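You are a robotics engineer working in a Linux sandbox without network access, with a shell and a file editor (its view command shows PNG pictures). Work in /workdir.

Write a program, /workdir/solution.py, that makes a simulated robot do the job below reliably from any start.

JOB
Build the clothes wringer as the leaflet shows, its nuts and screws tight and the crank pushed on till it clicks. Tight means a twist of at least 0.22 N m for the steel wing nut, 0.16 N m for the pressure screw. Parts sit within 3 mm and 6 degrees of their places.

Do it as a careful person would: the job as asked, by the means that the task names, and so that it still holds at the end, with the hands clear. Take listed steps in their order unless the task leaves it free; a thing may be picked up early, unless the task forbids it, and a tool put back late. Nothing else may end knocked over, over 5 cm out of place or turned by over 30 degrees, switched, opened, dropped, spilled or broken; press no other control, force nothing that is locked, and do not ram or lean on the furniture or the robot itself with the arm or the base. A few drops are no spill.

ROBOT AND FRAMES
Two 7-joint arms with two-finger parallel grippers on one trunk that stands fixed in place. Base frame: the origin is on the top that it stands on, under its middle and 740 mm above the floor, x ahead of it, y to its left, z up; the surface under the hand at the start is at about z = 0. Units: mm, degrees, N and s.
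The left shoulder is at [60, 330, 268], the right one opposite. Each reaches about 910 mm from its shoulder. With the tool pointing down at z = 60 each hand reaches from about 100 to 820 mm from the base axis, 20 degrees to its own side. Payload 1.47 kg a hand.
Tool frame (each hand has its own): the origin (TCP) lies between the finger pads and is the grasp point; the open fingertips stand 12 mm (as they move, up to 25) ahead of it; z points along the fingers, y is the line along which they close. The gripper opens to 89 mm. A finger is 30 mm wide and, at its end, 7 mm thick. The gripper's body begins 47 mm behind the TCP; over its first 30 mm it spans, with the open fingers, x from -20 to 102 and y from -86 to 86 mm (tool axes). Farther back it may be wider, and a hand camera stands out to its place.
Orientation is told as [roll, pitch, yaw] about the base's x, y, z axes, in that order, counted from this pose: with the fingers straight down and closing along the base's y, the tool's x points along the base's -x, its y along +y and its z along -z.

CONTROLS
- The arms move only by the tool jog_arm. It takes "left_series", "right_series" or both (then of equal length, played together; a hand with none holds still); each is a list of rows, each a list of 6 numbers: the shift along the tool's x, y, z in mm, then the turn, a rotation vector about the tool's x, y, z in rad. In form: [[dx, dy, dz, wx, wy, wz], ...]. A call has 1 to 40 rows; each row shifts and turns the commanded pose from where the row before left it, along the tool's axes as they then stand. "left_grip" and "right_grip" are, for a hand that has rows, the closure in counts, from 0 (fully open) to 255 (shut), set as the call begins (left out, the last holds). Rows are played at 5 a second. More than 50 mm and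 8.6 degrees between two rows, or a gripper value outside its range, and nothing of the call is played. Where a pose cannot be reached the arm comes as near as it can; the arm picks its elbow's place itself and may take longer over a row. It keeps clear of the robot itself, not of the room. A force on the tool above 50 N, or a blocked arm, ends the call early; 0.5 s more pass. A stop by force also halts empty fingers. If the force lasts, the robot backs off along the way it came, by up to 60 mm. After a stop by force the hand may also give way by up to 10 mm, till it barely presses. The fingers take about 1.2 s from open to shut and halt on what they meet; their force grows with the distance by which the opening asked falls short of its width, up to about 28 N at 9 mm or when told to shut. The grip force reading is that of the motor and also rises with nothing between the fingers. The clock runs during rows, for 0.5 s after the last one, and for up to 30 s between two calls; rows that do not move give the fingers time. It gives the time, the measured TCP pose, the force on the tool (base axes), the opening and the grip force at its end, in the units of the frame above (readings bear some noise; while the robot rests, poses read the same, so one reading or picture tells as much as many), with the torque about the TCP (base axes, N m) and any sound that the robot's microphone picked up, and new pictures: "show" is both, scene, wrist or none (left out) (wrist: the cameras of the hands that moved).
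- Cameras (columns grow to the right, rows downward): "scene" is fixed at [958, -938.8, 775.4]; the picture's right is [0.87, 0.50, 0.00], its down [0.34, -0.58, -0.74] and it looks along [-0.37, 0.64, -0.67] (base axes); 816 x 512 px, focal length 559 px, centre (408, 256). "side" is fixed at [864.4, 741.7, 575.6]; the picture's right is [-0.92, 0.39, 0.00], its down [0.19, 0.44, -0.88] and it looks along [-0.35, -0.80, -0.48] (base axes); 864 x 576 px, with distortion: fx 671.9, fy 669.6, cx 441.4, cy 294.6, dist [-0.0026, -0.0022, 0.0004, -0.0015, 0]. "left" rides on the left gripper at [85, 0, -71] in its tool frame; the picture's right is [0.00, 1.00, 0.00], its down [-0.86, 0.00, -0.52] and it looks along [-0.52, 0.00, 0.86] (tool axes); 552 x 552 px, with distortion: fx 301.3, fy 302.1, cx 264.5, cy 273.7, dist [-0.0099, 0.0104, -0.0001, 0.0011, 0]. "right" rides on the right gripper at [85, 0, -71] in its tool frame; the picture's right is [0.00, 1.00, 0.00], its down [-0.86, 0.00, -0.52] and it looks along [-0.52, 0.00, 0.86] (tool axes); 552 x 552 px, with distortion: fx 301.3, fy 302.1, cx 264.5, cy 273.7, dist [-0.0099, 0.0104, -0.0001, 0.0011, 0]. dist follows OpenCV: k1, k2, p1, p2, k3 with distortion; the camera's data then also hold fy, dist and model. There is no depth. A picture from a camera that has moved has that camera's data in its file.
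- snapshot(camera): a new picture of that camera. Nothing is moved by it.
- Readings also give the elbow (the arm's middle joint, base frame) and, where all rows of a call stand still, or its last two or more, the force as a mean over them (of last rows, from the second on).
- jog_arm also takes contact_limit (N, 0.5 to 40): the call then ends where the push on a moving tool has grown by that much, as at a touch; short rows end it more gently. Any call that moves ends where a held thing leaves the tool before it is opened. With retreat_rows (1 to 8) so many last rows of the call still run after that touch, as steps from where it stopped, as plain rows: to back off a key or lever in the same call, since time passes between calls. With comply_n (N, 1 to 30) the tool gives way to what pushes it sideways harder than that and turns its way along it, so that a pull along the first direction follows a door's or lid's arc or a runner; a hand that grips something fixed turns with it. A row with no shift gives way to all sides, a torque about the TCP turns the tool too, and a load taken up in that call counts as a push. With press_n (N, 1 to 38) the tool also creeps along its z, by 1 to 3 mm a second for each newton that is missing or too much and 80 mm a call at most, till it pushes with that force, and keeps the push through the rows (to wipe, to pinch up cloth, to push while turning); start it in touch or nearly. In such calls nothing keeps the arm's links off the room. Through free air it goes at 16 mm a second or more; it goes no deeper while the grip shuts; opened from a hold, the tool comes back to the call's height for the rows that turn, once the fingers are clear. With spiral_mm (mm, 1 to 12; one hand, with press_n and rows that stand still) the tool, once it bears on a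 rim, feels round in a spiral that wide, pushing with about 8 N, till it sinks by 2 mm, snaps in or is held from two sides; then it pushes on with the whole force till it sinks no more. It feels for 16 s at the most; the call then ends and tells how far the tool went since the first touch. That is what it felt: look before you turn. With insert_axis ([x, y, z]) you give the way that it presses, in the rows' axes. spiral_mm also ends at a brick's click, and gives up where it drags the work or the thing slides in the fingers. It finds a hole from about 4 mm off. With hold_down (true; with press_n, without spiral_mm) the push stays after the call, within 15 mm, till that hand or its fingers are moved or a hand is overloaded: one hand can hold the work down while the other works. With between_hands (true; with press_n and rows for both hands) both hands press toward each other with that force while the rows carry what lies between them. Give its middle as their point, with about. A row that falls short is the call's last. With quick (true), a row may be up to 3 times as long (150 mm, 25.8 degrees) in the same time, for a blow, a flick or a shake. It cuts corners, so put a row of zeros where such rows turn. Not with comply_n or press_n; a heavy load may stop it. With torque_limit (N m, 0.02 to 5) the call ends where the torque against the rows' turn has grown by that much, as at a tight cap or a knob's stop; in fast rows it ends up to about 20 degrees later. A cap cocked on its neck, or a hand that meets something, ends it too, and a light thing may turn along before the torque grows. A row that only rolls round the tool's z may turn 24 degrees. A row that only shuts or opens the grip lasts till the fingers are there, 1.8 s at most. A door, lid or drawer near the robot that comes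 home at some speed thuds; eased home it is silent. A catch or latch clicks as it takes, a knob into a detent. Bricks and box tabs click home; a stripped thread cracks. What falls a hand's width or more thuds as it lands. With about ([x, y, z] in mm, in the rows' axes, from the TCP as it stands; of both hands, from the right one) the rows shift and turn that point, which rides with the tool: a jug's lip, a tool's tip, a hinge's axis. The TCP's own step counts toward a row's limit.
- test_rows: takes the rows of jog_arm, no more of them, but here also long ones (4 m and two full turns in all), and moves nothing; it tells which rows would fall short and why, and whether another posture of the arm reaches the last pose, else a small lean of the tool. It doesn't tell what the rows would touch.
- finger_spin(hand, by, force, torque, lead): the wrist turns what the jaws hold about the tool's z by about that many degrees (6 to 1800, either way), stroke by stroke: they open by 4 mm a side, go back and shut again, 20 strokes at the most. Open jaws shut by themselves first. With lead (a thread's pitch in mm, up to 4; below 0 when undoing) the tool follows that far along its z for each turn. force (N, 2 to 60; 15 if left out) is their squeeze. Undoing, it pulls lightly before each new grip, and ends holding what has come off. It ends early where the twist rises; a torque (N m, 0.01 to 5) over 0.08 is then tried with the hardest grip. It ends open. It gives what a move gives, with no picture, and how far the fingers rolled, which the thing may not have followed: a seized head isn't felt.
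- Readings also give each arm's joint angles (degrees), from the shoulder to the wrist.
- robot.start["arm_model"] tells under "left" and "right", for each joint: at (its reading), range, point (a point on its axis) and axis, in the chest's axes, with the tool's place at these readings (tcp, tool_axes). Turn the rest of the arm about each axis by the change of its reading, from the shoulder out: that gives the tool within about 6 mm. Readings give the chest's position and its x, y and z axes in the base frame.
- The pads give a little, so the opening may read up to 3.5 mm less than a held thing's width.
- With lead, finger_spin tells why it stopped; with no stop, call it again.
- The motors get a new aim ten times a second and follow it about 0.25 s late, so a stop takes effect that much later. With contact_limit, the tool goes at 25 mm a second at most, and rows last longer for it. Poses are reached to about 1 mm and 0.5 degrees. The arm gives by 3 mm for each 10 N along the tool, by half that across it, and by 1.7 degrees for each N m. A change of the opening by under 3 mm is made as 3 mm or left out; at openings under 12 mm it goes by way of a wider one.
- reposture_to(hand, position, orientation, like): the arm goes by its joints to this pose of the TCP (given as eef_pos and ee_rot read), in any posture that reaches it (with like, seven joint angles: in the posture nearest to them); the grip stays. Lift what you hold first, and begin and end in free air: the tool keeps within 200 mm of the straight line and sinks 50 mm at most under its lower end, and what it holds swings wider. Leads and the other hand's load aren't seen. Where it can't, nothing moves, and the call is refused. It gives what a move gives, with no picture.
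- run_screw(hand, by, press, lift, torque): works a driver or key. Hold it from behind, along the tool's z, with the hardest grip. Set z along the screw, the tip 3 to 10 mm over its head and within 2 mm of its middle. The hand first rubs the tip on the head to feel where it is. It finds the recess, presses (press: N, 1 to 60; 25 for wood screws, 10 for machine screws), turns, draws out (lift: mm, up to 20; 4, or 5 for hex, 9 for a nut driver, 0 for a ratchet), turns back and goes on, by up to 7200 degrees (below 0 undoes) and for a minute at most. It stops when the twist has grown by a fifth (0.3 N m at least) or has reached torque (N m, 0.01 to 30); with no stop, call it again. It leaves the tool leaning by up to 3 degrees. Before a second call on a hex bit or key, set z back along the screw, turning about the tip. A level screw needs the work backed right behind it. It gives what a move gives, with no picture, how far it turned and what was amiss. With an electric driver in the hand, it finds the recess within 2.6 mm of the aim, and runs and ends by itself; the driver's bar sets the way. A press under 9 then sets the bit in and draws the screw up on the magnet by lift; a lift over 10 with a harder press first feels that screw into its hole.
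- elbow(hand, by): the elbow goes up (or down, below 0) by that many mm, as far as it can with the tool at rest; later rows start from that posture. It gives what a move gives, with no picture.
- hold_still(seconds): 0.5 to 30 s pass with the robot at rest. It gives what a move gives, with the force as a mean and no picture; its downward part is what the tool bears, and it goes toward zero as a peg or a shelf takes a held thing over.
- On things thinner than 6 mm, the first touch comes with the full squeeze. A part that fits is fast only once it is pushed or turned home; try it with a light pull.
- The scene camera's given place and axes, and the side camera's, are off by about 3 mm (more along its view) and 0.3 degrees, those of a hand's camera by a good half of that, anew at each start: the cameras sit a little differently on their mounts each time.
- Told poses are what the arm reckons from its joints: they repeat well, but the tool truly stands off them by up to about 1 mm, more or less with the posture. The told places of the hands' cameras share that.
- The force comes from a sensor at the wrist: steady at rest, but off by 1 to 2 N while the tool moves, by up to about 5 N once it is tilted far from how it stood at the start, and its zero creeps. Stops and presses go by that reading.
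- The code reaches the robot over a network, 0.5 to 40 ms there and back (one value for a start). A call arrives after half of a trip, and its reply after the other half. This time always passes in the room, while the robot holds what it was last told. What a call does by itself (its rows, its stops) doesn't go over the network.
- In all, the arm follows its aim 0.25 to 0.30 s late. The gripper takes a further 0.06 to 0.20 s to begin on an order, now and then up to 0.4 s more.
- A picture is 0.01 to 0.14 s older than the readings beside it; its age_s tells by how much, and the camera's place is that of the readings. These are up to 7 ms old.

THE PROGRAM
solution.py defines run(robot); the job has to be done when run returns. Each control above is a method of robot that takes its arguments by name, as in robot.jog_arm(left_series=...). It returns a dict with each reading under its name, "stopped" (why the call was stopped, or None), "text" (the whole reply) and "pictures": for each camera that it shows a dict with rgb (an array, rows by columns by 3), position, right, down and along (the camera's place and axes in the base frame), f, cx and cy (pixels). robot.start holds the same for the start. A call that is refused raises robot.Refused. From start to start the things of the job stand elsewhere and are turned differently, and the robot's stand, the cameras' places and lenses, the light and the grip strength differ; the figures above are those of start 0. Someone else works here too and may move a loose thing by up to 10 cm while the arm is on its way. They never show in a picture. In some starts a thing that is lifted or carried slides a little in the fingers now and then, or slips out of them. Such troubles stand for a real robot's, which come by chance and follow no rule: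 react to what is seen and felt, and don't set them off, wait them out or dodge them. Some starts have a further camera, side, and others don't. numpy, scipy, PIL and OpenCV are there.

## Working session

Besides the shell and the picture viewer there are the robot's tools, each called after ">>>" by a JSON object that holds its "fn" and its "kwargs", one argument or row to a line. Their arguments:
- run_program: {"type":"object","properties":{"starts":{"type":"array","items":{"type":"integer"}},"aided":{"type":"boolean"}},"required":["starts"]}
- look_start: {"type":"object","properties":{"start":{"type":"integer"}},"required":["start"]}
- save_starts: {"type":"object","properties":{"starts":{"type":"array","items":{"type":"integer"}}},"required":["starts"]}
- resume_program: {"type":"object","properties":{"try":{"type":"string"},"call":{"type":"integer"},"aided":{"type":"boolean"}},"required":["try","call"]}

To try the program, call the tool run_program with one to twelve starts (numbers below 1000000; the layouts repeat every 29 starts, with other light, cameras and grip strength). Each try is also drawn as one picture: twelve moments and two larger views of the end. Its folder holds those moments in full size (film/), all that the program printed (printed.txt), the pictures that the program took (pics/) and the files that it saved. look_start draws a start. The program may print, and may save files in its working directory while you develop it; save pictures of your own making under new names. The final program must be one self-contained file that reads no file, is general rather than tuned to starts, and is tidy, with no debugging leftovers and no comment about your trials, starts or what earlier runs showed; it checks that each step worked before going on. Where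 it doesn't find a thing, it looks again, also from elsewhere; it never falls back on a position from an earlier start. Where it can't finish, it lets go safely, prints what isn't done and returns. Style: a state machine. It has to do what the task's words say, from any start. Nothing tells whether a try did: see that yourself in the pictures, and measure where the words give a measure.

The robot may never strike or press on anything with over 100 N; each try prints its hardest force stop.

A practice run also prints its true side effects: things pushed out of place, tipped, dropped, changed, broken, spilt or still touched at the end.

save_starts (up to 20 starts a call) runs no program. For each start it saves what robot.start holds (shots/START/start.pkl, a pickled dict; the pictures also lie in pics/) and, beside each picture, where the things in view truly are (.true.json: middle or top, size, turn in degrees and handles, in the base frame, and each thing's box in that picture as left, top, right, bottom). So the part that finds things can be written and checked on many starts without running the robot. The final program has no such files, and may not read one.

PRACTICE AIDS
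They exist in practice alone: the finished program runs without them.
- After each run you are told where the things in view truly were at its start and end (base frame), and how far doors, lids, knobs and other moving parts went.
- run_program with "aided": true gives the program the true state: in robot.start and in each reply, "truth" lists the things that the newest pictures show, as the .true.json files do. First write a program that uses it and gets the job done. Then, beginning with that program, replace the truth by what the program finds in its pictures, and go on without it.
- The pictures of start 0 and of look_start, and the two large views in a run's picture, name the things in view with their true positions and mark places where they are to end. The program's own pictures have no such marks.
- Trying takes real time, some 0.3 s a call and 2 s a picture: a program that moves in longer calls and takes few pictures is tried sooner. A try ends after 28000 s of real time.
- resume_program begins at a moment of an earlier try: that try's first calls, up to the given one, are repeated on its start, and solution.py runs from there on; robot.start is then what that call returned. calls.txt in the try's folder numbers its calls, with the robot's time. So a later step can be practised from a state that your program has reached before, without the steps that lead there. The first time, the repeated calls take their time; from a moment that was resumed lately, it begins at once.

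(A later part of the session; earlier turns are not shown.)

```bash
cd /workdir/dev; wc -l p*.py; cat p10_geom.py p20_shape.py p30_parts.py
```

```text
   74 p10_geom.py
  146 p20_shape.py
  144 p30_parts.py
  266 p40_vision.py
  223 p50_arm.py
  393 p60_plan.py
  172 p65_way.py
  414 p70_job.py
 1832 total
import functools
import itertools
import re
from dataclasses import dataclass

import cv2
import numpy as np
from scipy import fft
from scipy.spatial.transform import Rotation

X, Y, Z = np.eye(3)
DOWN = np.diag([-1.0, 1.0, -1.0])


# ---------------------------------------------------------------- poses

def rot(axis, degrees):
    return Rotation.from_rotvec(np.radians(degrees) * np.asarray(axis, float)).as_matrix()


def pose(position=(0, 0, 0), rotation=None):
    result = np.eye(4)
    result[:3, 3] = position
    if rotation is not None:
        result[:3, :3] = rotation
    return result


def flat(x, y, z, yaw):
    return pose((x, y, z), rot(Z, yaw))


def inverse(t):
    return pose(-t[:3, :3].T @ t[:3, 3], t[:3, :3].T)


def apply(t, points):
    return np.asarray(points, float) @ t[:3, :3].T + t[:3, 3]


def shifted(t, offset):
    return pose(t[:3, 3] + offset, t[:3, :3])


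def twist(step):
    """The pose for a small shift (mm) and turn (rad)."""
    return pose(step[:3], Rotation.from_rotvec(step[3:]).as_matrix())


def untwist(t):
    return np.r_[t[:3, 3], Rotation.from_matrix(t[:3, :3]).as_rotvec()]


def yaw_of(t):
    return float(np.degrees(np.arctan2(t[1, 0], t[0, 0])))


def tilt_of(t):
    return float(np.degrees(np.arccos(np.clip(t[2, 2], -1, 1))))


def wrap(degrees, period=360.0):
    return (degrees + period / 2) % period - period / 2


def gap(a, b):
    """Distance (mm) and angle (degrees) between two poses."""
    step = untwist(inverse(a) @ b)
    return float(np.linalg.norm(step[:3])), float(np.degrees(np.linalg.norm(step[3:])))


def unit(v):
    v = np.asarray(v, float)
    return v / np.maximum(np.linalg.norm(v, axis=-1, keepdims=True), 1e-9)
# ---------------------------------------------------------------- solid models

class Prism:
    """A convex outline, drawn in the two axes that follow `axis`, pulled out along it."""

    def __init__(self, outline, axis, low, high, paint=None):
        outline = np.asarray(outline, float)
        side = np.roll(outline, -1, 0) - outline
        if np.sum(outline[:, 0] * side[:, 1] - outline[:, 1] * side[:, 0]) < 0:
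            outline = outline[::-1]
            side = np.roll(outline, -1, 0) - outline
        self.along, self.across = np.eye(3)[axis], np.eye(3)[[(axis + 1) % 3, (axis + 2) % 3]]
        self.low, self.high, self.paint = min(low, high), max(low, high), paint
        self.ring = outline @ self.across
        self.walls = unit(np.c_[side[:, 1], -side[:, 0]]) @ self.across
        self.normals = np.vstack([self.walls, -self.along, self.along])
        self.offsets = np.r_[np.sum(self.walls * self.ring, 1), -self.low, self.high]
        self.corners = np.vstack([self.ring + self.along * self.low, self.ring + self.along * self.high])

    def edges(self, spacing):
        """Rows of a point, the piece of edge that it stands for and the normals of the faces that meet there."""
        count = len(self.ring)
        for i in range(count):
            j = (i + 1) % count
            yield self.line(i, i + count, self.walls[i - 1], self.walls[i], spacing)
            yield self.line(i, j, self.walls[i], -self.along, spacing)
            yield self.line(i + count, j + count, self.walls[i], self.along, spacing)

    def line(self, i, j, first, second, spacing):
        a, b = self.corners[i], self.corners[j]
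        length = np.linalg.norm(b - a)
        count = max(1, int(round(length / min(spacing, max(length / 5, 1.5)))))
        points = a + np.outer((np.arange(count) + 0.5) / count, b - a)
        return np.hstack([points, np.tile(np.r_[(b - a) / count, first, second], (count, 1))])

    def outline(self, eye, spacing):
        return np.zeros((0, 12))

    def inner(self):
        """Points well inside, more of them in a larger solid."""
        middle, size = self.corners.mean(0), np.sort(np.ptp(self.corners, axis=0))
        count = int(np.clip(size[1] * size[2] / 120, 2, 40))
        mix = np.random.default_rng(0).dirichlet(np.full(len(self.corners), 1.5 / len(self.corners)), count)
        return middle + 0.7 * (mix @ self.corners - middle)


class Cylinder(Prism):
    def __init__(self, centre, radius, axis, low, high, paint=None, rims=(True, True)):
        angles = np.arange(16) * np.pi / 8
        super().__init__(np.asarray(centre) + radius * np.c_[np.cos(angles), np.sin(angles)], axis, low, high, paint)
        self.centre, self.radius, self.rims = np.asarray(centre, float) @ self.across, radius, rims

    def edges(self, spacing):
        for height, sign, shown in zip((self.low, self.high), (-1, 1), self.rims):
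            if shown:
                yield circle(self.centre + self.along * height, self.radius, self.along * sign, self.across)

    def outline(self, eye, spacing):
        """The two lines along which the round wall turns away from the eye."""
        toward = eye - self.centre - self.along * (eye @ self.along)
        sine = min(self.radius / max(np.linalg.norm(toward), 1e-6), 0.999)
        toward = unit(toward)
        length = self.high - self.low
        count = max(2, int(round(length / min(spacing, max(length / 5, 1.5)))))
        heights = self.low + (np.arange(count) + 0.5) / count * length
        rows = []
        for sign in (-1, 1):
            out = toward * sine + sign * np.cross(self.along, toward) * np.sqrt(1 - sine ** 2)
            points = self.centre + out * self.radius + np.outer(heights, self.along)
            rows.append(np.hstack([points, np.tile(np.r_[self.along * length / count, out, toward], (count, 1))]))
        return np.vstack(rows)


def circle(centre, radius, normal, across, hole=False):
    count = int(np.clip(radius * 3, 12, 24))
    angles = (np.arange(count) + 0.5) * 2 * np.pi / count
    out = np.c_[np.cos(angles), np.sin(angles)] @ across
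    face = np.tile(normal, (count, 1))
    pieces = np.cross(face, out) * 2 * np.pi * radius / count
    return np.hstack([centre + radius * out, pieces, face if hole else out, face])


def box(xs, ys, zs, paint=None):
    return Prism([(xs[0], ys[0]), (xs[1], ys[0]), (xs[1], ys[1]), (xs[0], ys[1])], 2, zs[0], zs[1], paint)


def hole(x, y, z, radius, facing=1):
    return circle(np.array([x, y, z], float), radius, Z * facing, np.eye(3)[:2], hole=True)


def ring_of(paint, radius, z):
    return [(paint, rot(Z, angle) @ (radius, 0, z)) for angle in range(30, 360, 60)]


class Shape:
    """A union of convex solids, with points along its true edges, which may be rounded, and spots of paint."""

    def __init__(self, solids, marks=(), spacing=8.0, rounding=0.0, spots=()):
        self.solids, self.spacing, self.rounding = solids, spacing, rounding
        self.normals = np.vstack([s.normals for s in self.solids])
        self.offsets = np.concatenate([s.offsets for s in self.solids])
        self.starts = np.cumsum([0] + [len(s.offsets) for s in self.solids[:-1]])
        self.corners = np.vstack([s.corners for s in self.solids])
        self.low, self.high = self.corners.min(0), self.corners.max(0)
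        rows = np.vstack([edge for s in solids for edge in s.edges(spacing)])
        self.skin = np.vstack([self.corners, rows[:, :3]] + [s.outline(eye, spacing)[:, :3] for s in solids
                                                            for eye in 1e4 * np.eye(3)])
        filled = sum(self.contains(rows[:, :3] + 0.4 * (a * rows[:, 6:9] + b * rows[:, 9:]), 0.0).astype(int)
                     for a, b in ((1, 1), (1, -1), (-1, 1)))
        concave = filled == 2
        rows[concave, 6:] = np.tile(rows[concave, 6:9], 2)
        self.rows = np.vstack([rows[filled % 2 == 0], *marks])
        painted = [(s.paint, point) for s in solids if s.paint for point in s.inner()] + list(spots)
        self.paints = np.array([paint for paint, _ in painted])
        self.inner = np.array([point for _, point in painted]).reshape(-1, 3)

    def depth(self, points):
        """How far each point lies outside the shape, by the nearest face plane; negative inside."""
        return np.maximum.reduceat(points @ self.normals.T - self.offsets, self.starts, axis=1).min(1)

    def contains(self, points, margin):
        return self.depth(points) < margin

    def blocks(self, eye, points, margin=-0.25):
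        """Whether the shape, grown by the margin, stands between the eye and each point."""
        rate = (points - eye) @ self.normals.T
        room = self.offsets + margin - self.normals @ eye
        cross = room / np.where(np.abs(rate) < 1e-9, 1e-9, rate)
        enter = np.maximum.reduceat(np.where(rate <= -1e-9, cross, 0.0), self.starts, axis=1)
        leave = np.minimum.reduceat(np.where(rate > -1e-9, cross, 1.0), self.starts, axis=1)
        return (enter < np.minimum(leave, 1.0)).any(1)

    def seen(self, eye):
        """Points and tangents of the edges that face an eye given in the shape's own axes."""
        rows = np.vstack([self.rows] + [s.outline(eye, self.spacing) for s in self.solids])
        points, tangents, first, second = np.split(rows, 4, axis=1)
        sight, middle = unit(eye - points), first + second
        facing = np.c_[np.sum(sight * first, 1), np.sum(sight * second, 1)]
        grazed = unit(np.cross(tangents, sight))
        grazed *= np.sign(np.sum(grazed * middle, 1, keepdims=True))
        inset = np.where(facing.min(1, keepdims=True) > 0.2, unit(middle), grazed)
        inset -= middle / (1 + np.sum(first * second, 1, keepdims=True))
        inset[(np.arange(len(rows)) >= len(self.rows)) | np.all(first == second, 1)] = 0
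        shown = facing.max(1) > 0.08
        shown[shown] = ~self.blocks(eye, points[shown])
        return (points + self.rounding * inset)[shown], tangents[shown]
# ---------------------------------------------------------------- the kit

POST = 118.0
SIDES = (1, -1)
TRAY_FLOOR = 4.0


def frame_shape():
    solids = [box((-140, 140), (-75, 75), (0, 12), 'green')]
    for end in SIDES:
        thick = (end * POST - 12, end * POST + 12)
        solids += [box((-90, 90), (end * 27, end * 31), (12, 16), 'green'),
                   box(thick, (-13, 13), (12, 56), 'green'),
                   Cylinder((end * POST, -end * 20), 3, 2, 184, 208)]
        for side in SIDES:
            wing = [(side * 27, 72), (side * 68, 72), (side * 68, 65), (side * 27, 25)]
            solids += [box(thick, (side * 13, side * 27), (12, 184), 'green'),
                       Prism(wing, 0, end * POST - 6, end * POST + 6, 'green'),
                       Cylinder((end * POST, side * 53), 2.5, 2, 72, 82)]
    return Shape(solids, rounding=1.8)


def pan_shape():
    walls = [box((-104, 104), (side * 23.1, side * 24.6), (-10, 10), 'grey') for side in SIDES]
    walls += [box((side * 102.5, side * 104), (-23.1, 23.1), (-10, 10), 'grey') for side in SIDES]
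    return Shape(walls + [box((-102.5, 102.5), (-23.1, 23.1), (-10, -8.5), 'grey')], rounding=0.5)


def bearing_shape():
    solids = [box((-12.8, 12.8), (-6, 6), (-10, -0.7), 'brass')]
    for side in SIDES:
        solids.append(box((-12.8, 12.8), (side * 6, side * 12.2), (-10, 10), 'brass'))
        for end in SIDES:
            solids.append(box((end * 12.8, end * 16.5), (side * 6, side * 19), (-6.5, 10), 'brass'))
        solids.append(box((side * 12.8, side * 16.5), (-6, 6), (-6.5, -0.7), 'brass'))
    return Shape(solids, spacing=3, rounding=1.3)


def saddle_shape():
    flanges = [box((end * 12.8, end * 16.5), (-19, 19), (-10, 0.3), 'brown') for end in SIDES]
    return Shape([box((-12.8, 12.8), (-12.4, 12.4), (-14, 0.3), 'brown'), Cylinder((0, 0), 4, 2, 0.3, 13, 'brown')]
                 + flanges, spacing=3, rounding=0.8)


def roller_shape(cranked):
    solids = [Cylinder((0, 0), 20, 0, -100, 100, 'white')]
    for end in SIDES:
        if cranked:
            solids += [Cylinder((0, 0), 14, 0, end * 100, end * 104.5, 'brass'),
                       Cylinder((0, 0), 12.2, 0, end * 107, end * 129, 'brass')]
        solids.append(Cylinder((0, 0), 5, 0, end * 100, 163 if cranked and end > 0 else end * 136))
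    return Shape(solids, rounding=2.5)


def plank_shape(half_width, half_height, holes):
    marks = [hole(x, y, side * half_height, radius, side) for x, y, radius in holes for side in SIDES]
    return Shape([box((-130, 130), (-half_width, half_width), (-half_height, half_height), 'wood')], marks)


def bar_shape():
    tongues = [box((end * 105, end * 130), (-12.4, 12.4), (-6, 6), 'green') for end in SIDES]
    return Shape([box((-105, 105), (-16, 16), (-6, 6), 'green')] + tongues)


def spring_shape():
    return Shape([Cylinder((0, 0), 8.4, 2, 0, 24)], [hole(0, 0, 23, 5.9), hole(0, 0, 1, 5.9, -1)], 3, 1.5,
                 ring_of('dark', 3.3, 22.5) + ring_of('steel', 7.2, 23))


def nut_shape():
    wings = [Prism([(3, side * 8), (12, side * 18), (19, side * 18), (19, side * 13), (8, side * 5)], 1, -1.75, 1.75)
             for side in SIDES]
    spots = [('steel', (side * x, 0, x + 2)) for side in SIDES for x in (10, 12, 14, 16)]
    return Shape([Cylinder((0, 0), 8, 2, 0, 8)] + wings, [hole(0, 0, 8, 3)], 2, spots=spots + ring_of('steel', 5.5, 8))


def screw_shape():
    return Shape([box((-18, 18), (-3.7, 3.7), (32, 50), 'red'), Cylinder((0, 0), 8, 2, 24.5, 32, 'red'),
                  Cylinder((0, 0), 4, 2, 0, 24.5)], spacing=3, rounding=1.0)


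def crank_shape():
    return Shape([Cylinder((0, 0), 10.6, 0, -18.6, 6.3, 'green'), box((-5, 5), (10, 75.3), (-5, 5), 'green'),
                  Cylinder((70.3, 0), 11, 0, 5.5, 66, 'orange')], spacing=4)


def tray_shape(x, y, ribs=()):
    walls = [box((-x, x), (side * (y - 4.5), side * y), (0, 15.5)) for side in SIDES]
    walls += [box((side * (x - 4.5), side * x), (-y, y), (0, 15.5)) for side in SIDES]
    return Shape(walls + [box((-x, x), (-y, y), (0, TRAY_FLOOR)), *ribs])


FRAME = frame_shape()
LARGE_TRAY = tray_shape(165, 140, [box((end * 80, end * 88), (87, 129), (0, 14)) for end in SIDES])
SMALL_TRAY = tray_shape(62, 144.5)
SHAPES = {
    'frame': FRAME,
    'pan': pan_shape(),
    'bearing': bearing_shape(),
    'plain roller': roller_shape(False),
    'crank roller': roller_shape(True),
    'saddle': saddle_shape(),
    'spring': spring_shape(),
    'bar': bar_shape(),
    'beam': plank_shape(27, 8, [(end * POST, -end * 20, 3.5) for end in SIDES] + [(end * 58, 0, 4.2) for end in SIDES]),
    'nut': nut_shape(),
    'screw': screw_shape(),
    'board': plank_shape(22, 6, [(end * POST, 0, 3.6) for end in SIDES]),
    'crank': crank_shape(),
}


# ---------------------------------------------------------------- the hand

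CAMERA = pose((85, 0, -71), np.array([[0, 1, 0], [-0.8557, 0, -0.5175], [-0.5175, 0, 0.8557]]).T)


def fingertip(opening):
    """How far the fingertips stand ahead of the tool's origin."""
    return float(np.sqrt(55 ** 2 - (opening / 2 - 9) ** 2) - 30.04)


def closure(opening):
    return int(round(np.interp(opening, (0, 3.2, 7.6, 16, 26, 36.8, 46.8, 58, 68, 78.8, 88.8),
                               (255, 245, 230, 210, 180, 150, 120, 90, 60, 30, 0))))


@functools.lru_cache(maxsize=None)
def hand_shape(opening, whole=True):
    """The gripper at an opening in whole mm; if not whole, only as much as its own camera sees."""
    tip, pad = fingertip(opening), opening / 2
    knuckle = np.interp(opening, (0, 33, 44, 89), (53, 67, 70.5, 87))
    solids = [box((-28, 28), (-48, 48), (-85, -45)) if whole else box((-24, 24), (-90, 90), (-85, -49.5))]
    for side in SIDES:
        link = [(side * pad, tip - 40), (side * (pad + 22), tip - 40), (side * (pad + 30), tip - 55), (0, -50)]
        solids += [box((-15.5, 15.5), (side * pad, side * (pad + 7)), (tip - 11, tip)),
                   box((-15.5, 15.5), (side * pad, side * (pad + 14)), (tip - 40, tip - 11)),
                   Prism(link[:3] + [(side * min(pad + 4, 20), -47)], 0, -15, 15),
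                   box((-8, 8), (side * 30, side * knuckle), (tip - 78, tip - 58))]
    if whole:
        solids += [box((-37, 37), (-48, 48), (-120, -85)), Cylinder((0, 0), 46, 2, -285, -120),
                   box((-57, -31), (-16, 16), (-118, -80)), box((75, 112), (-13, 13), (-96, -62)),
                   box((28, 75), (-13, 13), (-110, -80))]
    return Shape(solids)
```

```bash
cd /workdir/dev; cat p60_plan.py
```

```text
# ---------------------------------------------------------------- how parts are taken and where they go

@dataclass
class Grip:
    """The tool's pose in a part's axes, the part's width there, and how reluctantly the grip is chosen."""
    pose: np.ndarray
    width: float
    cost: float


def grips(closing, width, places, pitches=(0,), rolls=(0,)):
    """Grips closing along the part's x or y, for each (offset, fingertip height, cost), pitch and roll."""
    aside, found = np.cross(Z, closing), []
    for (offset, height, cost), pitch, roll, sign in itertools.product(places, pitches, rolls, SIDES):
        for side, way in itertools.product(SIDES if offset else (1,), SIDES if pitch else (1,)):
            fingers = rot(closing, way * pitch) @ -Z
            axes = np.array([np.cross(sign * closing, fingers), sign * closing, fingers]).T
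            tip = aside * side * offset + Z * (height + 15.5 * np.sin(np.radians(pitch)))
            tool = pose(rotation=rot(aside, roll)) @ pose(tip - fingers * fingertip(width), axes)
            hidden = offset and inverse(tool)[0, 3] < 0
            found.append(Grip(tool, width, cost + pitch / 12 + 0.6 * hidden))
    return found


def crank_grips():
    """The crank is held by its arm, aslant, so that it can be turned from lying to hanging."""
    return [Grip(pose((0, along, 0)) @ grip.pose, grip.width, along / 30)
            for along, pitch in ((32, 30), (34, 38), (36, 45), (38, 52))
            for grip in grips(X, 10, [(0, -7, 0)], (pitch,)) if grip.pose[1, 2] > 0]


@dataclass
class Kind:
    """A sort of thing: how many there are, how it lies and looks, and how it can be held."""
    count: int
    rests: tuple
    period: float
    usual: float
    doubt: np.ndarray
    grips: list

    @property
    def lyings(self):
        return [pose((0, 0, rest)) for rest in self.rests]


ROLLER_GRIPS = grips(Y, 40, [(22, -9, 0), (30, -9, 0.5), (0, -9, 0)], (0, 14))
KINDS = {
    'frame': Kind(1, (0,), 180, 0.46, spread(12, 5, 0.7, 0.2, 0.2, 1.5), []),
    'beam': Kind(1, (22, 10), 180, 1.0, spread(5, 3, 2, 2, 0.7, 1), grips(Y, 54, [(20, -5, 0), (0, -5, 0.3)], (0, 10))),
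    'board': Kind(2, (20, 8), 180, 0.88, spread(6, 4, 3, 7, 2, 1.5),
                  grips(Y, 45.6, [(20, -4.5, 0), (0, -4.5, 0.3)], rolls=(17, -17))
                  + grips(Y, 44, [(0, -3, 1), (25, -3, 1.5), (45, -3, 2.5)])),
    'bar': Kind(1, (20, 8), 180, 0.77, spread(5, 3, 2, 2, 0.7, 1), grips(Y, 32, [(20, -6, 0), (0, -6, 0.3), (0, -3, 1.5)], (0, 10))),
    'crank roller': Kind(1, (24,), 360, 0.63, spread(6, 3, 1.5, 0.01, 0.7, 1), ROLLER_GRIPS),
    'plain roller': Kind(1, (24,), 180, 0.78, spread(6, 3, 1.5, 0.01, 0.7, 1), ROLLER_GRIPS),
    'pan': Kind(1, (14,), 180, 0.55, spread(6, 3, 1.5, 1, 0.7, 1), grips(Y, 50, [(22, -1, 0), (22, 3, 1)], (0, 10))),
    'crank': Kind(1, (14.7,), 360, 0.6, spread(3, 3, 1, 1, 1, 2), crank_grips()),
    'saddle': Kind(2, (18,), 180, 0.41, spread(2.5, 2.5, 1, 1.5, 1.5, 5),
                   grips(X, 33, [(15, -8, 0), (0, -8, 0.5)], (0, 12)) + grips(X, 8, [(0, 3, 2)]) + grips(Y, 8, [(0, 3, 2)])),
    'bearing': Kind(2, (14,), 180, 0.42, spread(2.5, 2.5, 1, 1.5, 1.5, 5), grips(X, 33, [(15, 1, 0), (0, 1, 1)], (0, 12))),
    'screw': Kind(2, (4,), 180, 0.42, spread(3, 3, 1, 1, 1, 6), grips(Y, 7.4, [(0, 36, 0)])),
    'nut': Kind(2, (4,), 180, 0.43, spread(2, 2, 1, 1, 1, 7), grips(Y, 3.5, [(0, 12.5, 0)])),
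    'spring': Kind(2, (4,), 1, 0.63, spread(2, 2, 1, 1, 1, 0.01),
                   grips(X, 17.5, [(0, 17.5, 0)]) + grips(Y, 17.5, [(0, 17.5, 0)])),
}


@dataclass
class Step:
    """A leaflet step for one part or, if it is not lasting, a step that only lays the part down.

    goals: the poses, in the frame's axes, at which the hand may leave the part.
    rims: how far out from there, along the way in, the part passes edges on which it can catch.
    play: by how much it may be off along x and y and still pass them.
    lands: how near to its goal it has to come before it bears on something.
    fall: from how high it may be let slide home where the hand can't follow it.
    twist, pitch: the torque that makes it tight, and how far it sinks with a turn.
    """
    name: str
    kind: str
    goals: list
    rims: tuple
    play: tuple
    lands: float = 2.5
    fall: float = 0.0
    twist: float = 0.0
    pitch: float = 0.0
    lasting: bool = True

    @property
    def long(self):
        return bool(np.ptp(SHAPES[self.kind].corners) > 150)

    @property
    def aslant(self):
        return self.lasting and self.kind in ('board', 'crank')

    def axes(self, goal):
        """Turns the part's axes so that z points back along the way in; a tipped board comes in half as slanted."""
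        if self.aslant and self.kind == 'crank':
            return pose(rotation=rot(Y, 90))
        return pose(rotation=rot(unit(np.cross(Z, goal[2, :3])), tilt_of(goal) / (2 if self.aslant else 1)))

    def before(self, goal, height):
        """A goal drawn back along the way in."""
        return goal @ pose(self.axes(goal)[:3, 2] * height)

    def standoff(self, tool):
        """From where the hand comes to a pose at the frame, and to where it leaves."""
        return tool @ pose((0, 0, -55)) if self.aslant else shifted(tool, Z * 25)


def turned(x, y, z, by):
    return [flat(x, y, z, yaw) for yaw in range(0, 360, by)]


def tipped_board(side):
    """A board goes onto its pins tipped outward over the brackets' ends, to make room for the hand."""
    return [pose((0, side * 52.2, 72 + 15.8 * np.tan(np.radians(tip))), rot(X, -side * tip)) @ goal
            for tip in (18, 20) for goal in turned(0, 0, 6, 180)]


def laying_down(step, place):
    return Step(step.name, step.kind, [place], (22,), (2, 2), lands=6, lasting=False)


ENDS = (('right', -1), ('left', 1))
STEPS = [
    Step('drip pan', 'pan', turned(0, 0, 22, 180), (172, 4), (2, 2)),
    *[Step(f'{name} bearing', 'bearing', turned(end * POST, 0, 66, 180), (128, 124.5), (0.8, 0.8), fall=80)
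      for name, end in ENDS],
    Step('plain roller', 'plain roller', turned(0, 0, 70, 180), (134, 26, 11), (1.5, 1.2)),
    Step('crank roller', 'crank roller', turned(0, 0, 110, 360), (94, 88, 80, 74), (1.5, 0.8)),
    *[Step(f'{name} saddle', 'saddle', turned(end * POST, 0, 136.3, 180), (61.7, 57.7), (0.8, 0.6), fall=52)
      for name, end in ENDS],
    *[Step(f'{name} spring', 'spring', turned(end * POST, 0, 138, 30), (46,), (3, 3), fall=35)
      for name, end in ENDS],
    Step('pressure bar', 'bar', turned(0, 0, 168.5, 180), (21.5,), (1, 0.6), lands=4),
    Step('top beam', 'beam', turned(0, 0, 192, 180), (24,), (0.7, 0.7), lands=3),
    *[Step(f'{name} wing nut', 'nut', turned(end * POST, -end * 20, 200, 30), (8,), (1, 1),
           lands=10, twist=0.22, pitch=1.0) for name, end in ENDS],
    *[Step(f'{name} pressure screw', 'screw', turned(end * 58, 0, 175, 30), (25, 8), (1, 1),
           lands=13, twist=0.16, pitch=1.25) for name, end in ENDS],
    *[Step(f'{name} feed board', 'board', tipped_board(side), (8,), (1, 1)) for name, side in (('near', 1), ('far', -1))],
    Step('crank', 'crank', [pose((171, 0, 110), rot(X, swing - 90)) for swing in (0, 8, 16, 24, 32)], (10.6,), (0.8, 0.8),
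         lands=7),
]


@dataclass(eq=False)
class Thing:
    """Something that has been seen, in these views. Once it is built in, `seat` is its pose in the frame's axes."""
    kind: str
    pose: np.ndarray
    seat: np.ndarray = None
    views: tuple = ()

    @property
    def shape(self):
        return SHAPES[self.kind]


@dataclass
class Plan:
    """Which arm takes a part by which grip, opened how wide, to which goal, and how far above it lets go."""
    arm: object
    grip: Grip
    opening: float
    goal: np.ndarray
    release: float


def clearance(shape, where, others):
    """The least gap between a shape and the others, negative where they overlap; at most 8 mm."""
    least = 8.0
    for other, there in others:
        for a, b, into in ((shape, other, inverse(there) @ where), (other, shape, inverse(where) @ there)):
            points = apply(into, a.skin)
            points = points[np.all((points > b.low - least) & (points < b.high + least), 1)]
            if len(points):
                least = min(least, float(b.depth(points).min()))
    return least


class Bench:
    """What is known of the table: the frame, the parts and the room around them."""

    def __init__(self):
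        self.frame, self.things, self.trays, self.doubted = np.eye(4), [], {}, []

    def set_frame(self, frame):
        self.frame = frame
        for thing in self.things:
            if thing.seat is not None:
                thing.pose = frame @ thing.seat

    def loose(self, kind=None):
        return [thing for thing in self.things if thing.seat is None and kind in (None, thing.kind)]

    def missing(self):
        kinds = [thing.kind for thing in self.things] + ['frame']
        return [kind for kind, sort in KINDS.items() if kinds.count(kind) < sort.count]

    def built(self, but=None):
        return [(thing.shape, thing.pose) for thing in self.things if thing.seat is not None and thing is not but]

    def wringer(self, but=None):
        return [(FRAME, self.frame)] + self.built(but)

    def solids(self, but=None):
        return [(FRAME, self.frame)] + [(thing.shape, thing.pose) for thing in self.things if thing is not but]

    def hidden(self, thing, eye):
        """The share of a thing's edges that the wringer hides from an eye."""
        points = apply(thing.pose, thing.shape.seen(apply(inverse(thing.pose), eye))[0])
        return float(np.mean(np.any([shape.blocks(apply(inverse(where), eye), apply(inverse(where), points), 0.3)
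                                     for shape, where in self.wringer(thing)], 0)))

    def add_tray(self, view, side, centre):
        """Fits a tray to the blue in a picture: a large one on either side, the small one ahead."""
        axis, shape = np.arange(-230.0, 231), LARGE_TRAY if side else SMALL_TRAY
        ground = np.dstack([*np.meshgrid(centre[0] + axis, centre[1] + axis), np.full((461, 461), 14.0)])
        blue, brush = (sample(view.paint('blue'), view.project(ground)) > 0.5).astype(np.uint8), np.ones((3, 3))
        blue = cv2.morphologyEx(cv2.morphologyEx(blue, cv2.MORPH_CLOSE, brush), cv2.MORPH_OPEN, brush)
        for outline in cv2.findContours(blue, cv2.RETR_EXTERNAL, cv2.CHAIN_APPROX_SIMPLE)[0]:
            middle, size, yaw = cv2.minAreaRect(outline)
            if np.allclose(sorted(size), sorted(2 * shape.high[:2]), atol=20):
                self.trays[side] = flat(*(np.add(centre, middle) - 230), 0, wrap(yaw, 90) + 180 * (side < 0))

    def leaflet(self, points):
        """The height of the room that is left to the leaflet on its stand, beside and behind the frame."""
        foot = min(self.frame[0, 3] - 110, 340)
        beside = (points[:, 1] > self.frame[1, 3] - 30) & (points[:, 0] > 90)
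        return np.where(beside, np.clip((foot - points[:, 0]) * 1.8, 0, 275), 0)

    def ceiling(self, points):
        """The height above which points can be moved about freely."""
        x, y, _ = np.abs(apply(inverse(self.frame), points)).T
        peak = max(where[2, 3] + shape.high[2] for shape, where in self.wringer()) + 20
        top = np.where((x < 160) & (y < 55), peak, np.where((x < 250) & (y < 100), 135, 75))
        return np.maximum(top, self.leaflet(points + (-20, 20, 0)) + 15)

    def room_for(self, tool, opening, but, margin):
        """Whether the hand at this pose keeps clear of the table, the room and all parts but one."""
        hand = hand_shape(int(round(opening)))
        skin = apply(tool, hand.skin)
        if np.any(skin[:, 2] < self.leaflet(skin) + 1.5) or skin[:, 1].max() > self.frame[1, 3] + 620:
            return False
        trays = [(LARGE_TRAY if side else SMALL_TRAY, where) for side, where in self.trays.items()]
        return clearance(hand, tool, self.solids(but) + trays) > margin

    def sightings(self, view, kinds, centre, half_span):
        """The likeliest poses of some kinds of thing in a picture, each with its likeness as a share of the usual."""
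        found, others = [], self.wringer()
        for kind in kinds:
            sort, shape = KINDS[kind], SHAPES[kind]
            for lying in sort.lyings:
                for score, guess in sweep(view, shape, lying, centre, half_span, sort.period, 6):
                    if score > 0.1 and not self.leaflet(guess[None, :3, 3]) > 25:
                        where, likely = track(view, shape, guess, sort.doubt, others)
                        shown = np.mean(view.shows(apply(where, shape.skin), others))
                        doubts = sum(other.kind == kind and gap(other.pose, where)[0] < 12 for other in self.doubted)
                        likely *= min(1.0, 0.3 + shown) * 0.65 ** doubts / sort.usual
                        found.append((likely, Thing(kind, where, views=(view,))))
        return found

    def measure(self, thing, view):
        """Fits a loose part to a new picture and, unless it has moved, to the earlier ones; gives its likeness."""
        sort, others = KINDS[thing.kind], self.solids(thing)
        alone, jointly = (track(view, thing.shape, thing.pose, sort.doubt, others, earlier)
                          for earlier in ((), thing.views))
        moved = alone[1] > jointly[1] + 0.2 * sort.usual
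        where, likely = alone if moved else jointly
        if likely > 0.5 * sort.usual:
            thing.pose, thing.views = where, (view,) if moved else (*thing.views[-2:], view)
        return likely / sort.usual

    def review(self, view):
        """Forgets the loose parts that a picture no longer shows where they were."""
        for thing in self.loose():
            shown = np.mean(view.shows(apply(thing.pose, thing.shape.corners), self.wringer()))
            if shown > 0.9 and self.measure(thing, view) < 0.5:
                self.things.remove(thing)

    def take_in(self, sightings):
        """Adds the sightings that are still missing and overlap nothing known: clear ones and plain kinds first."""
        def rank(sighting):
            return sighting[0] < 0.75, list(KINDS).index(sighting[1].kind), -sighting[0]

        for likely, thing in sorted(sightings, key=rank):
            if thing.kind in self.missing() and likely > 0.6 and not self.occupied(thing):
                self.things.append(thing)

    def occupied(self, thing):
        def within(a, here, b, there):
            points = apply(inverse(there) @ here, a.skin)
            inside = np.all((points[:, :2] > b.low[:2]) & (points[:, :2] < b.high[:2]), 1)
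            return np.mean(inside & (b.depth(points) < 5))
        return any(max(within(thing.shape, thing.pose, *other), within(*other, thing.shape, thing.pose)) > 0.15
                   for other in self.solids(thing))


def strain(arm, tool):
    """How awkward a pose is: far out, across the table, leaning back toward the wall, or near the wrist's stop."""
    wound = arm.chain.winding(tool)
    across = max(0.0, -np.sign(arm.chain.shoulder[1]) * tool[1, 3])
    cramped = max(0.0, 460 - np.hypot(*(apply(tool, (0, 0, -247)) - arm.chain.shoulder)[:2])) * (arm.side == 'left')
    far = max(0.0, arm.chain.stretch(tool) - 0.8)
    return (far * 12) ** 2 + across / 200 + cramped / 60 + (abs(wound - 180) / 160) ** 4


def parting_opening(grip):
    return max(grip.width + 6, 13.0)


def pick_opening(bench, arm, thing, grip):
    """The widest useful opening with which the hand gets at a part by this grip, or None."""
    tool = thing.pose @ grip.pose
    way = [tool] + [shifted(tool @ pose((0, 0, -30)), Z * lift) for lift in (0, 40, 80)]
    if tool[2, 2] > -0.55 or any(arm.chain.solve(at) is None for at in (way[0], way[-1])):
        return None
    for spare in (14, 10, 6):
        opening = float(np.clip(grip.width + spare, 13, 88))
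        if all(bench.room_for(at, opening, thing, 1.2) for at in way):
            return opening
    return None


def release_height(bench, arm, thing, grip, goal, step):
    """The least height above a goal at which the hand can let go of the part, or None."""
    def tool(height):
        return bench.frame @ step.before(goal, height) @ grip.pose

    def free(at, opening=parting_opening(grip)):
        return bench.room_for(at, opening, thing, 1.2)

    outside = step.standoff(tool(step.rims[0] + 4))
    if outside[2, 2] > -0.55 or any(arm.chain.solve(at) is None for at in (outside, tool(0))):
        return None
    if step.twist and not 290 < arm.chain.winding(outside) < 335:
        return None
    for lift in np.arange(0, step.fall + 1, 1.0 if step.fall < 40 else 3.0):
        if free(tool(lift)):
            opening = grip.width if step.aslant else parting_opening(grip)
            clear = all(free(tool(height), opening) for height in np.arange(step.rims[0] + 6, lift, -15))
            return float(lift) if clear and free(outside) and free(shifted(outside, Z * 40)) else None
    return None


def make_plan(bench, arms, things, step):
    """The easiest way to take one of the parts straight to its place: the part and the plan, or None."""
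    options = [(grip.cost + strain(arm, thing.pose @ grip.pose) + strain(arm, bench.frame @ goal @ grip.pose)
                + tilt_of(inverse(step.goals[0]) @ goal) / 6, thing, arm, grip, goal)
               for thing in things for arm in arms for grip in KINDS[thing.kind].grips for goal in step.goals]
    best, lowest, openings = None, np.inf, {}
    for cost, thing, arm, grip, goal in sorted(options, key=lambda option: option[0]):
        if cost >= lowest:
            break
        key = thing, arm, id(grip)
        if key not in openings:
            openings[key] = pick_opening(bench, arm, thing, grip)
        release = openings[key] and release_height(bench, arm, thing, grip, goal, step)
        if release is not None:
            cost += release / 25 + (grip.width + 14 - openings[key]) / 6
            if cost < lowest:
                best, lowest = (thing, Plan(arm, grip, openings[key], goal, release)), cost
    return best


def resting_places(bench, kind):
    """Where a part can be laid down to be taken anew: on a tray's ribs, between them, or on the table."""
    trays, low = [tray for side, tray in sorted(bench.trays.items()) if side], SHAPES[kind].low[2]
    if kind == 'board':
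        return [tray @ flat(0, 100, 20, yaw) for tray in trays for yaw in (0, 180)]
    if np.ptp(SHAPES[kind].corners) > 150:
        return [flat(*(bench.frame[:2, 3] - (150, 200)), -low, yaw) for yaw in (90, 270)]
    return [tray @ flat(x, y, TRAY_FLOOR - low, yaw) for tray in trays for y in (38, -40) for x in (0, 45, -45)
            for yaw in (90, 180)]


def make_detour(bench, arms, things, step):
    """A step that lays one of the parts down where it can be taken to its place, with the part and the plan."""
    for thing in things:
        for place in resting_places(bench, thing.kind):
            if clearance(thing.shape, place, bench.solids(thing)) > 5:
                detour = laying_down(step, inverse(bench.frame) @ place)
                found, now, thing.pose = make_plan(bench, arms, [thing], detour), thing.pose, place
                helps = found and make_plan(bench, arms, [thing], step)
                thing.pose = now
                if helps:
                    return detour, *found
    return None
```

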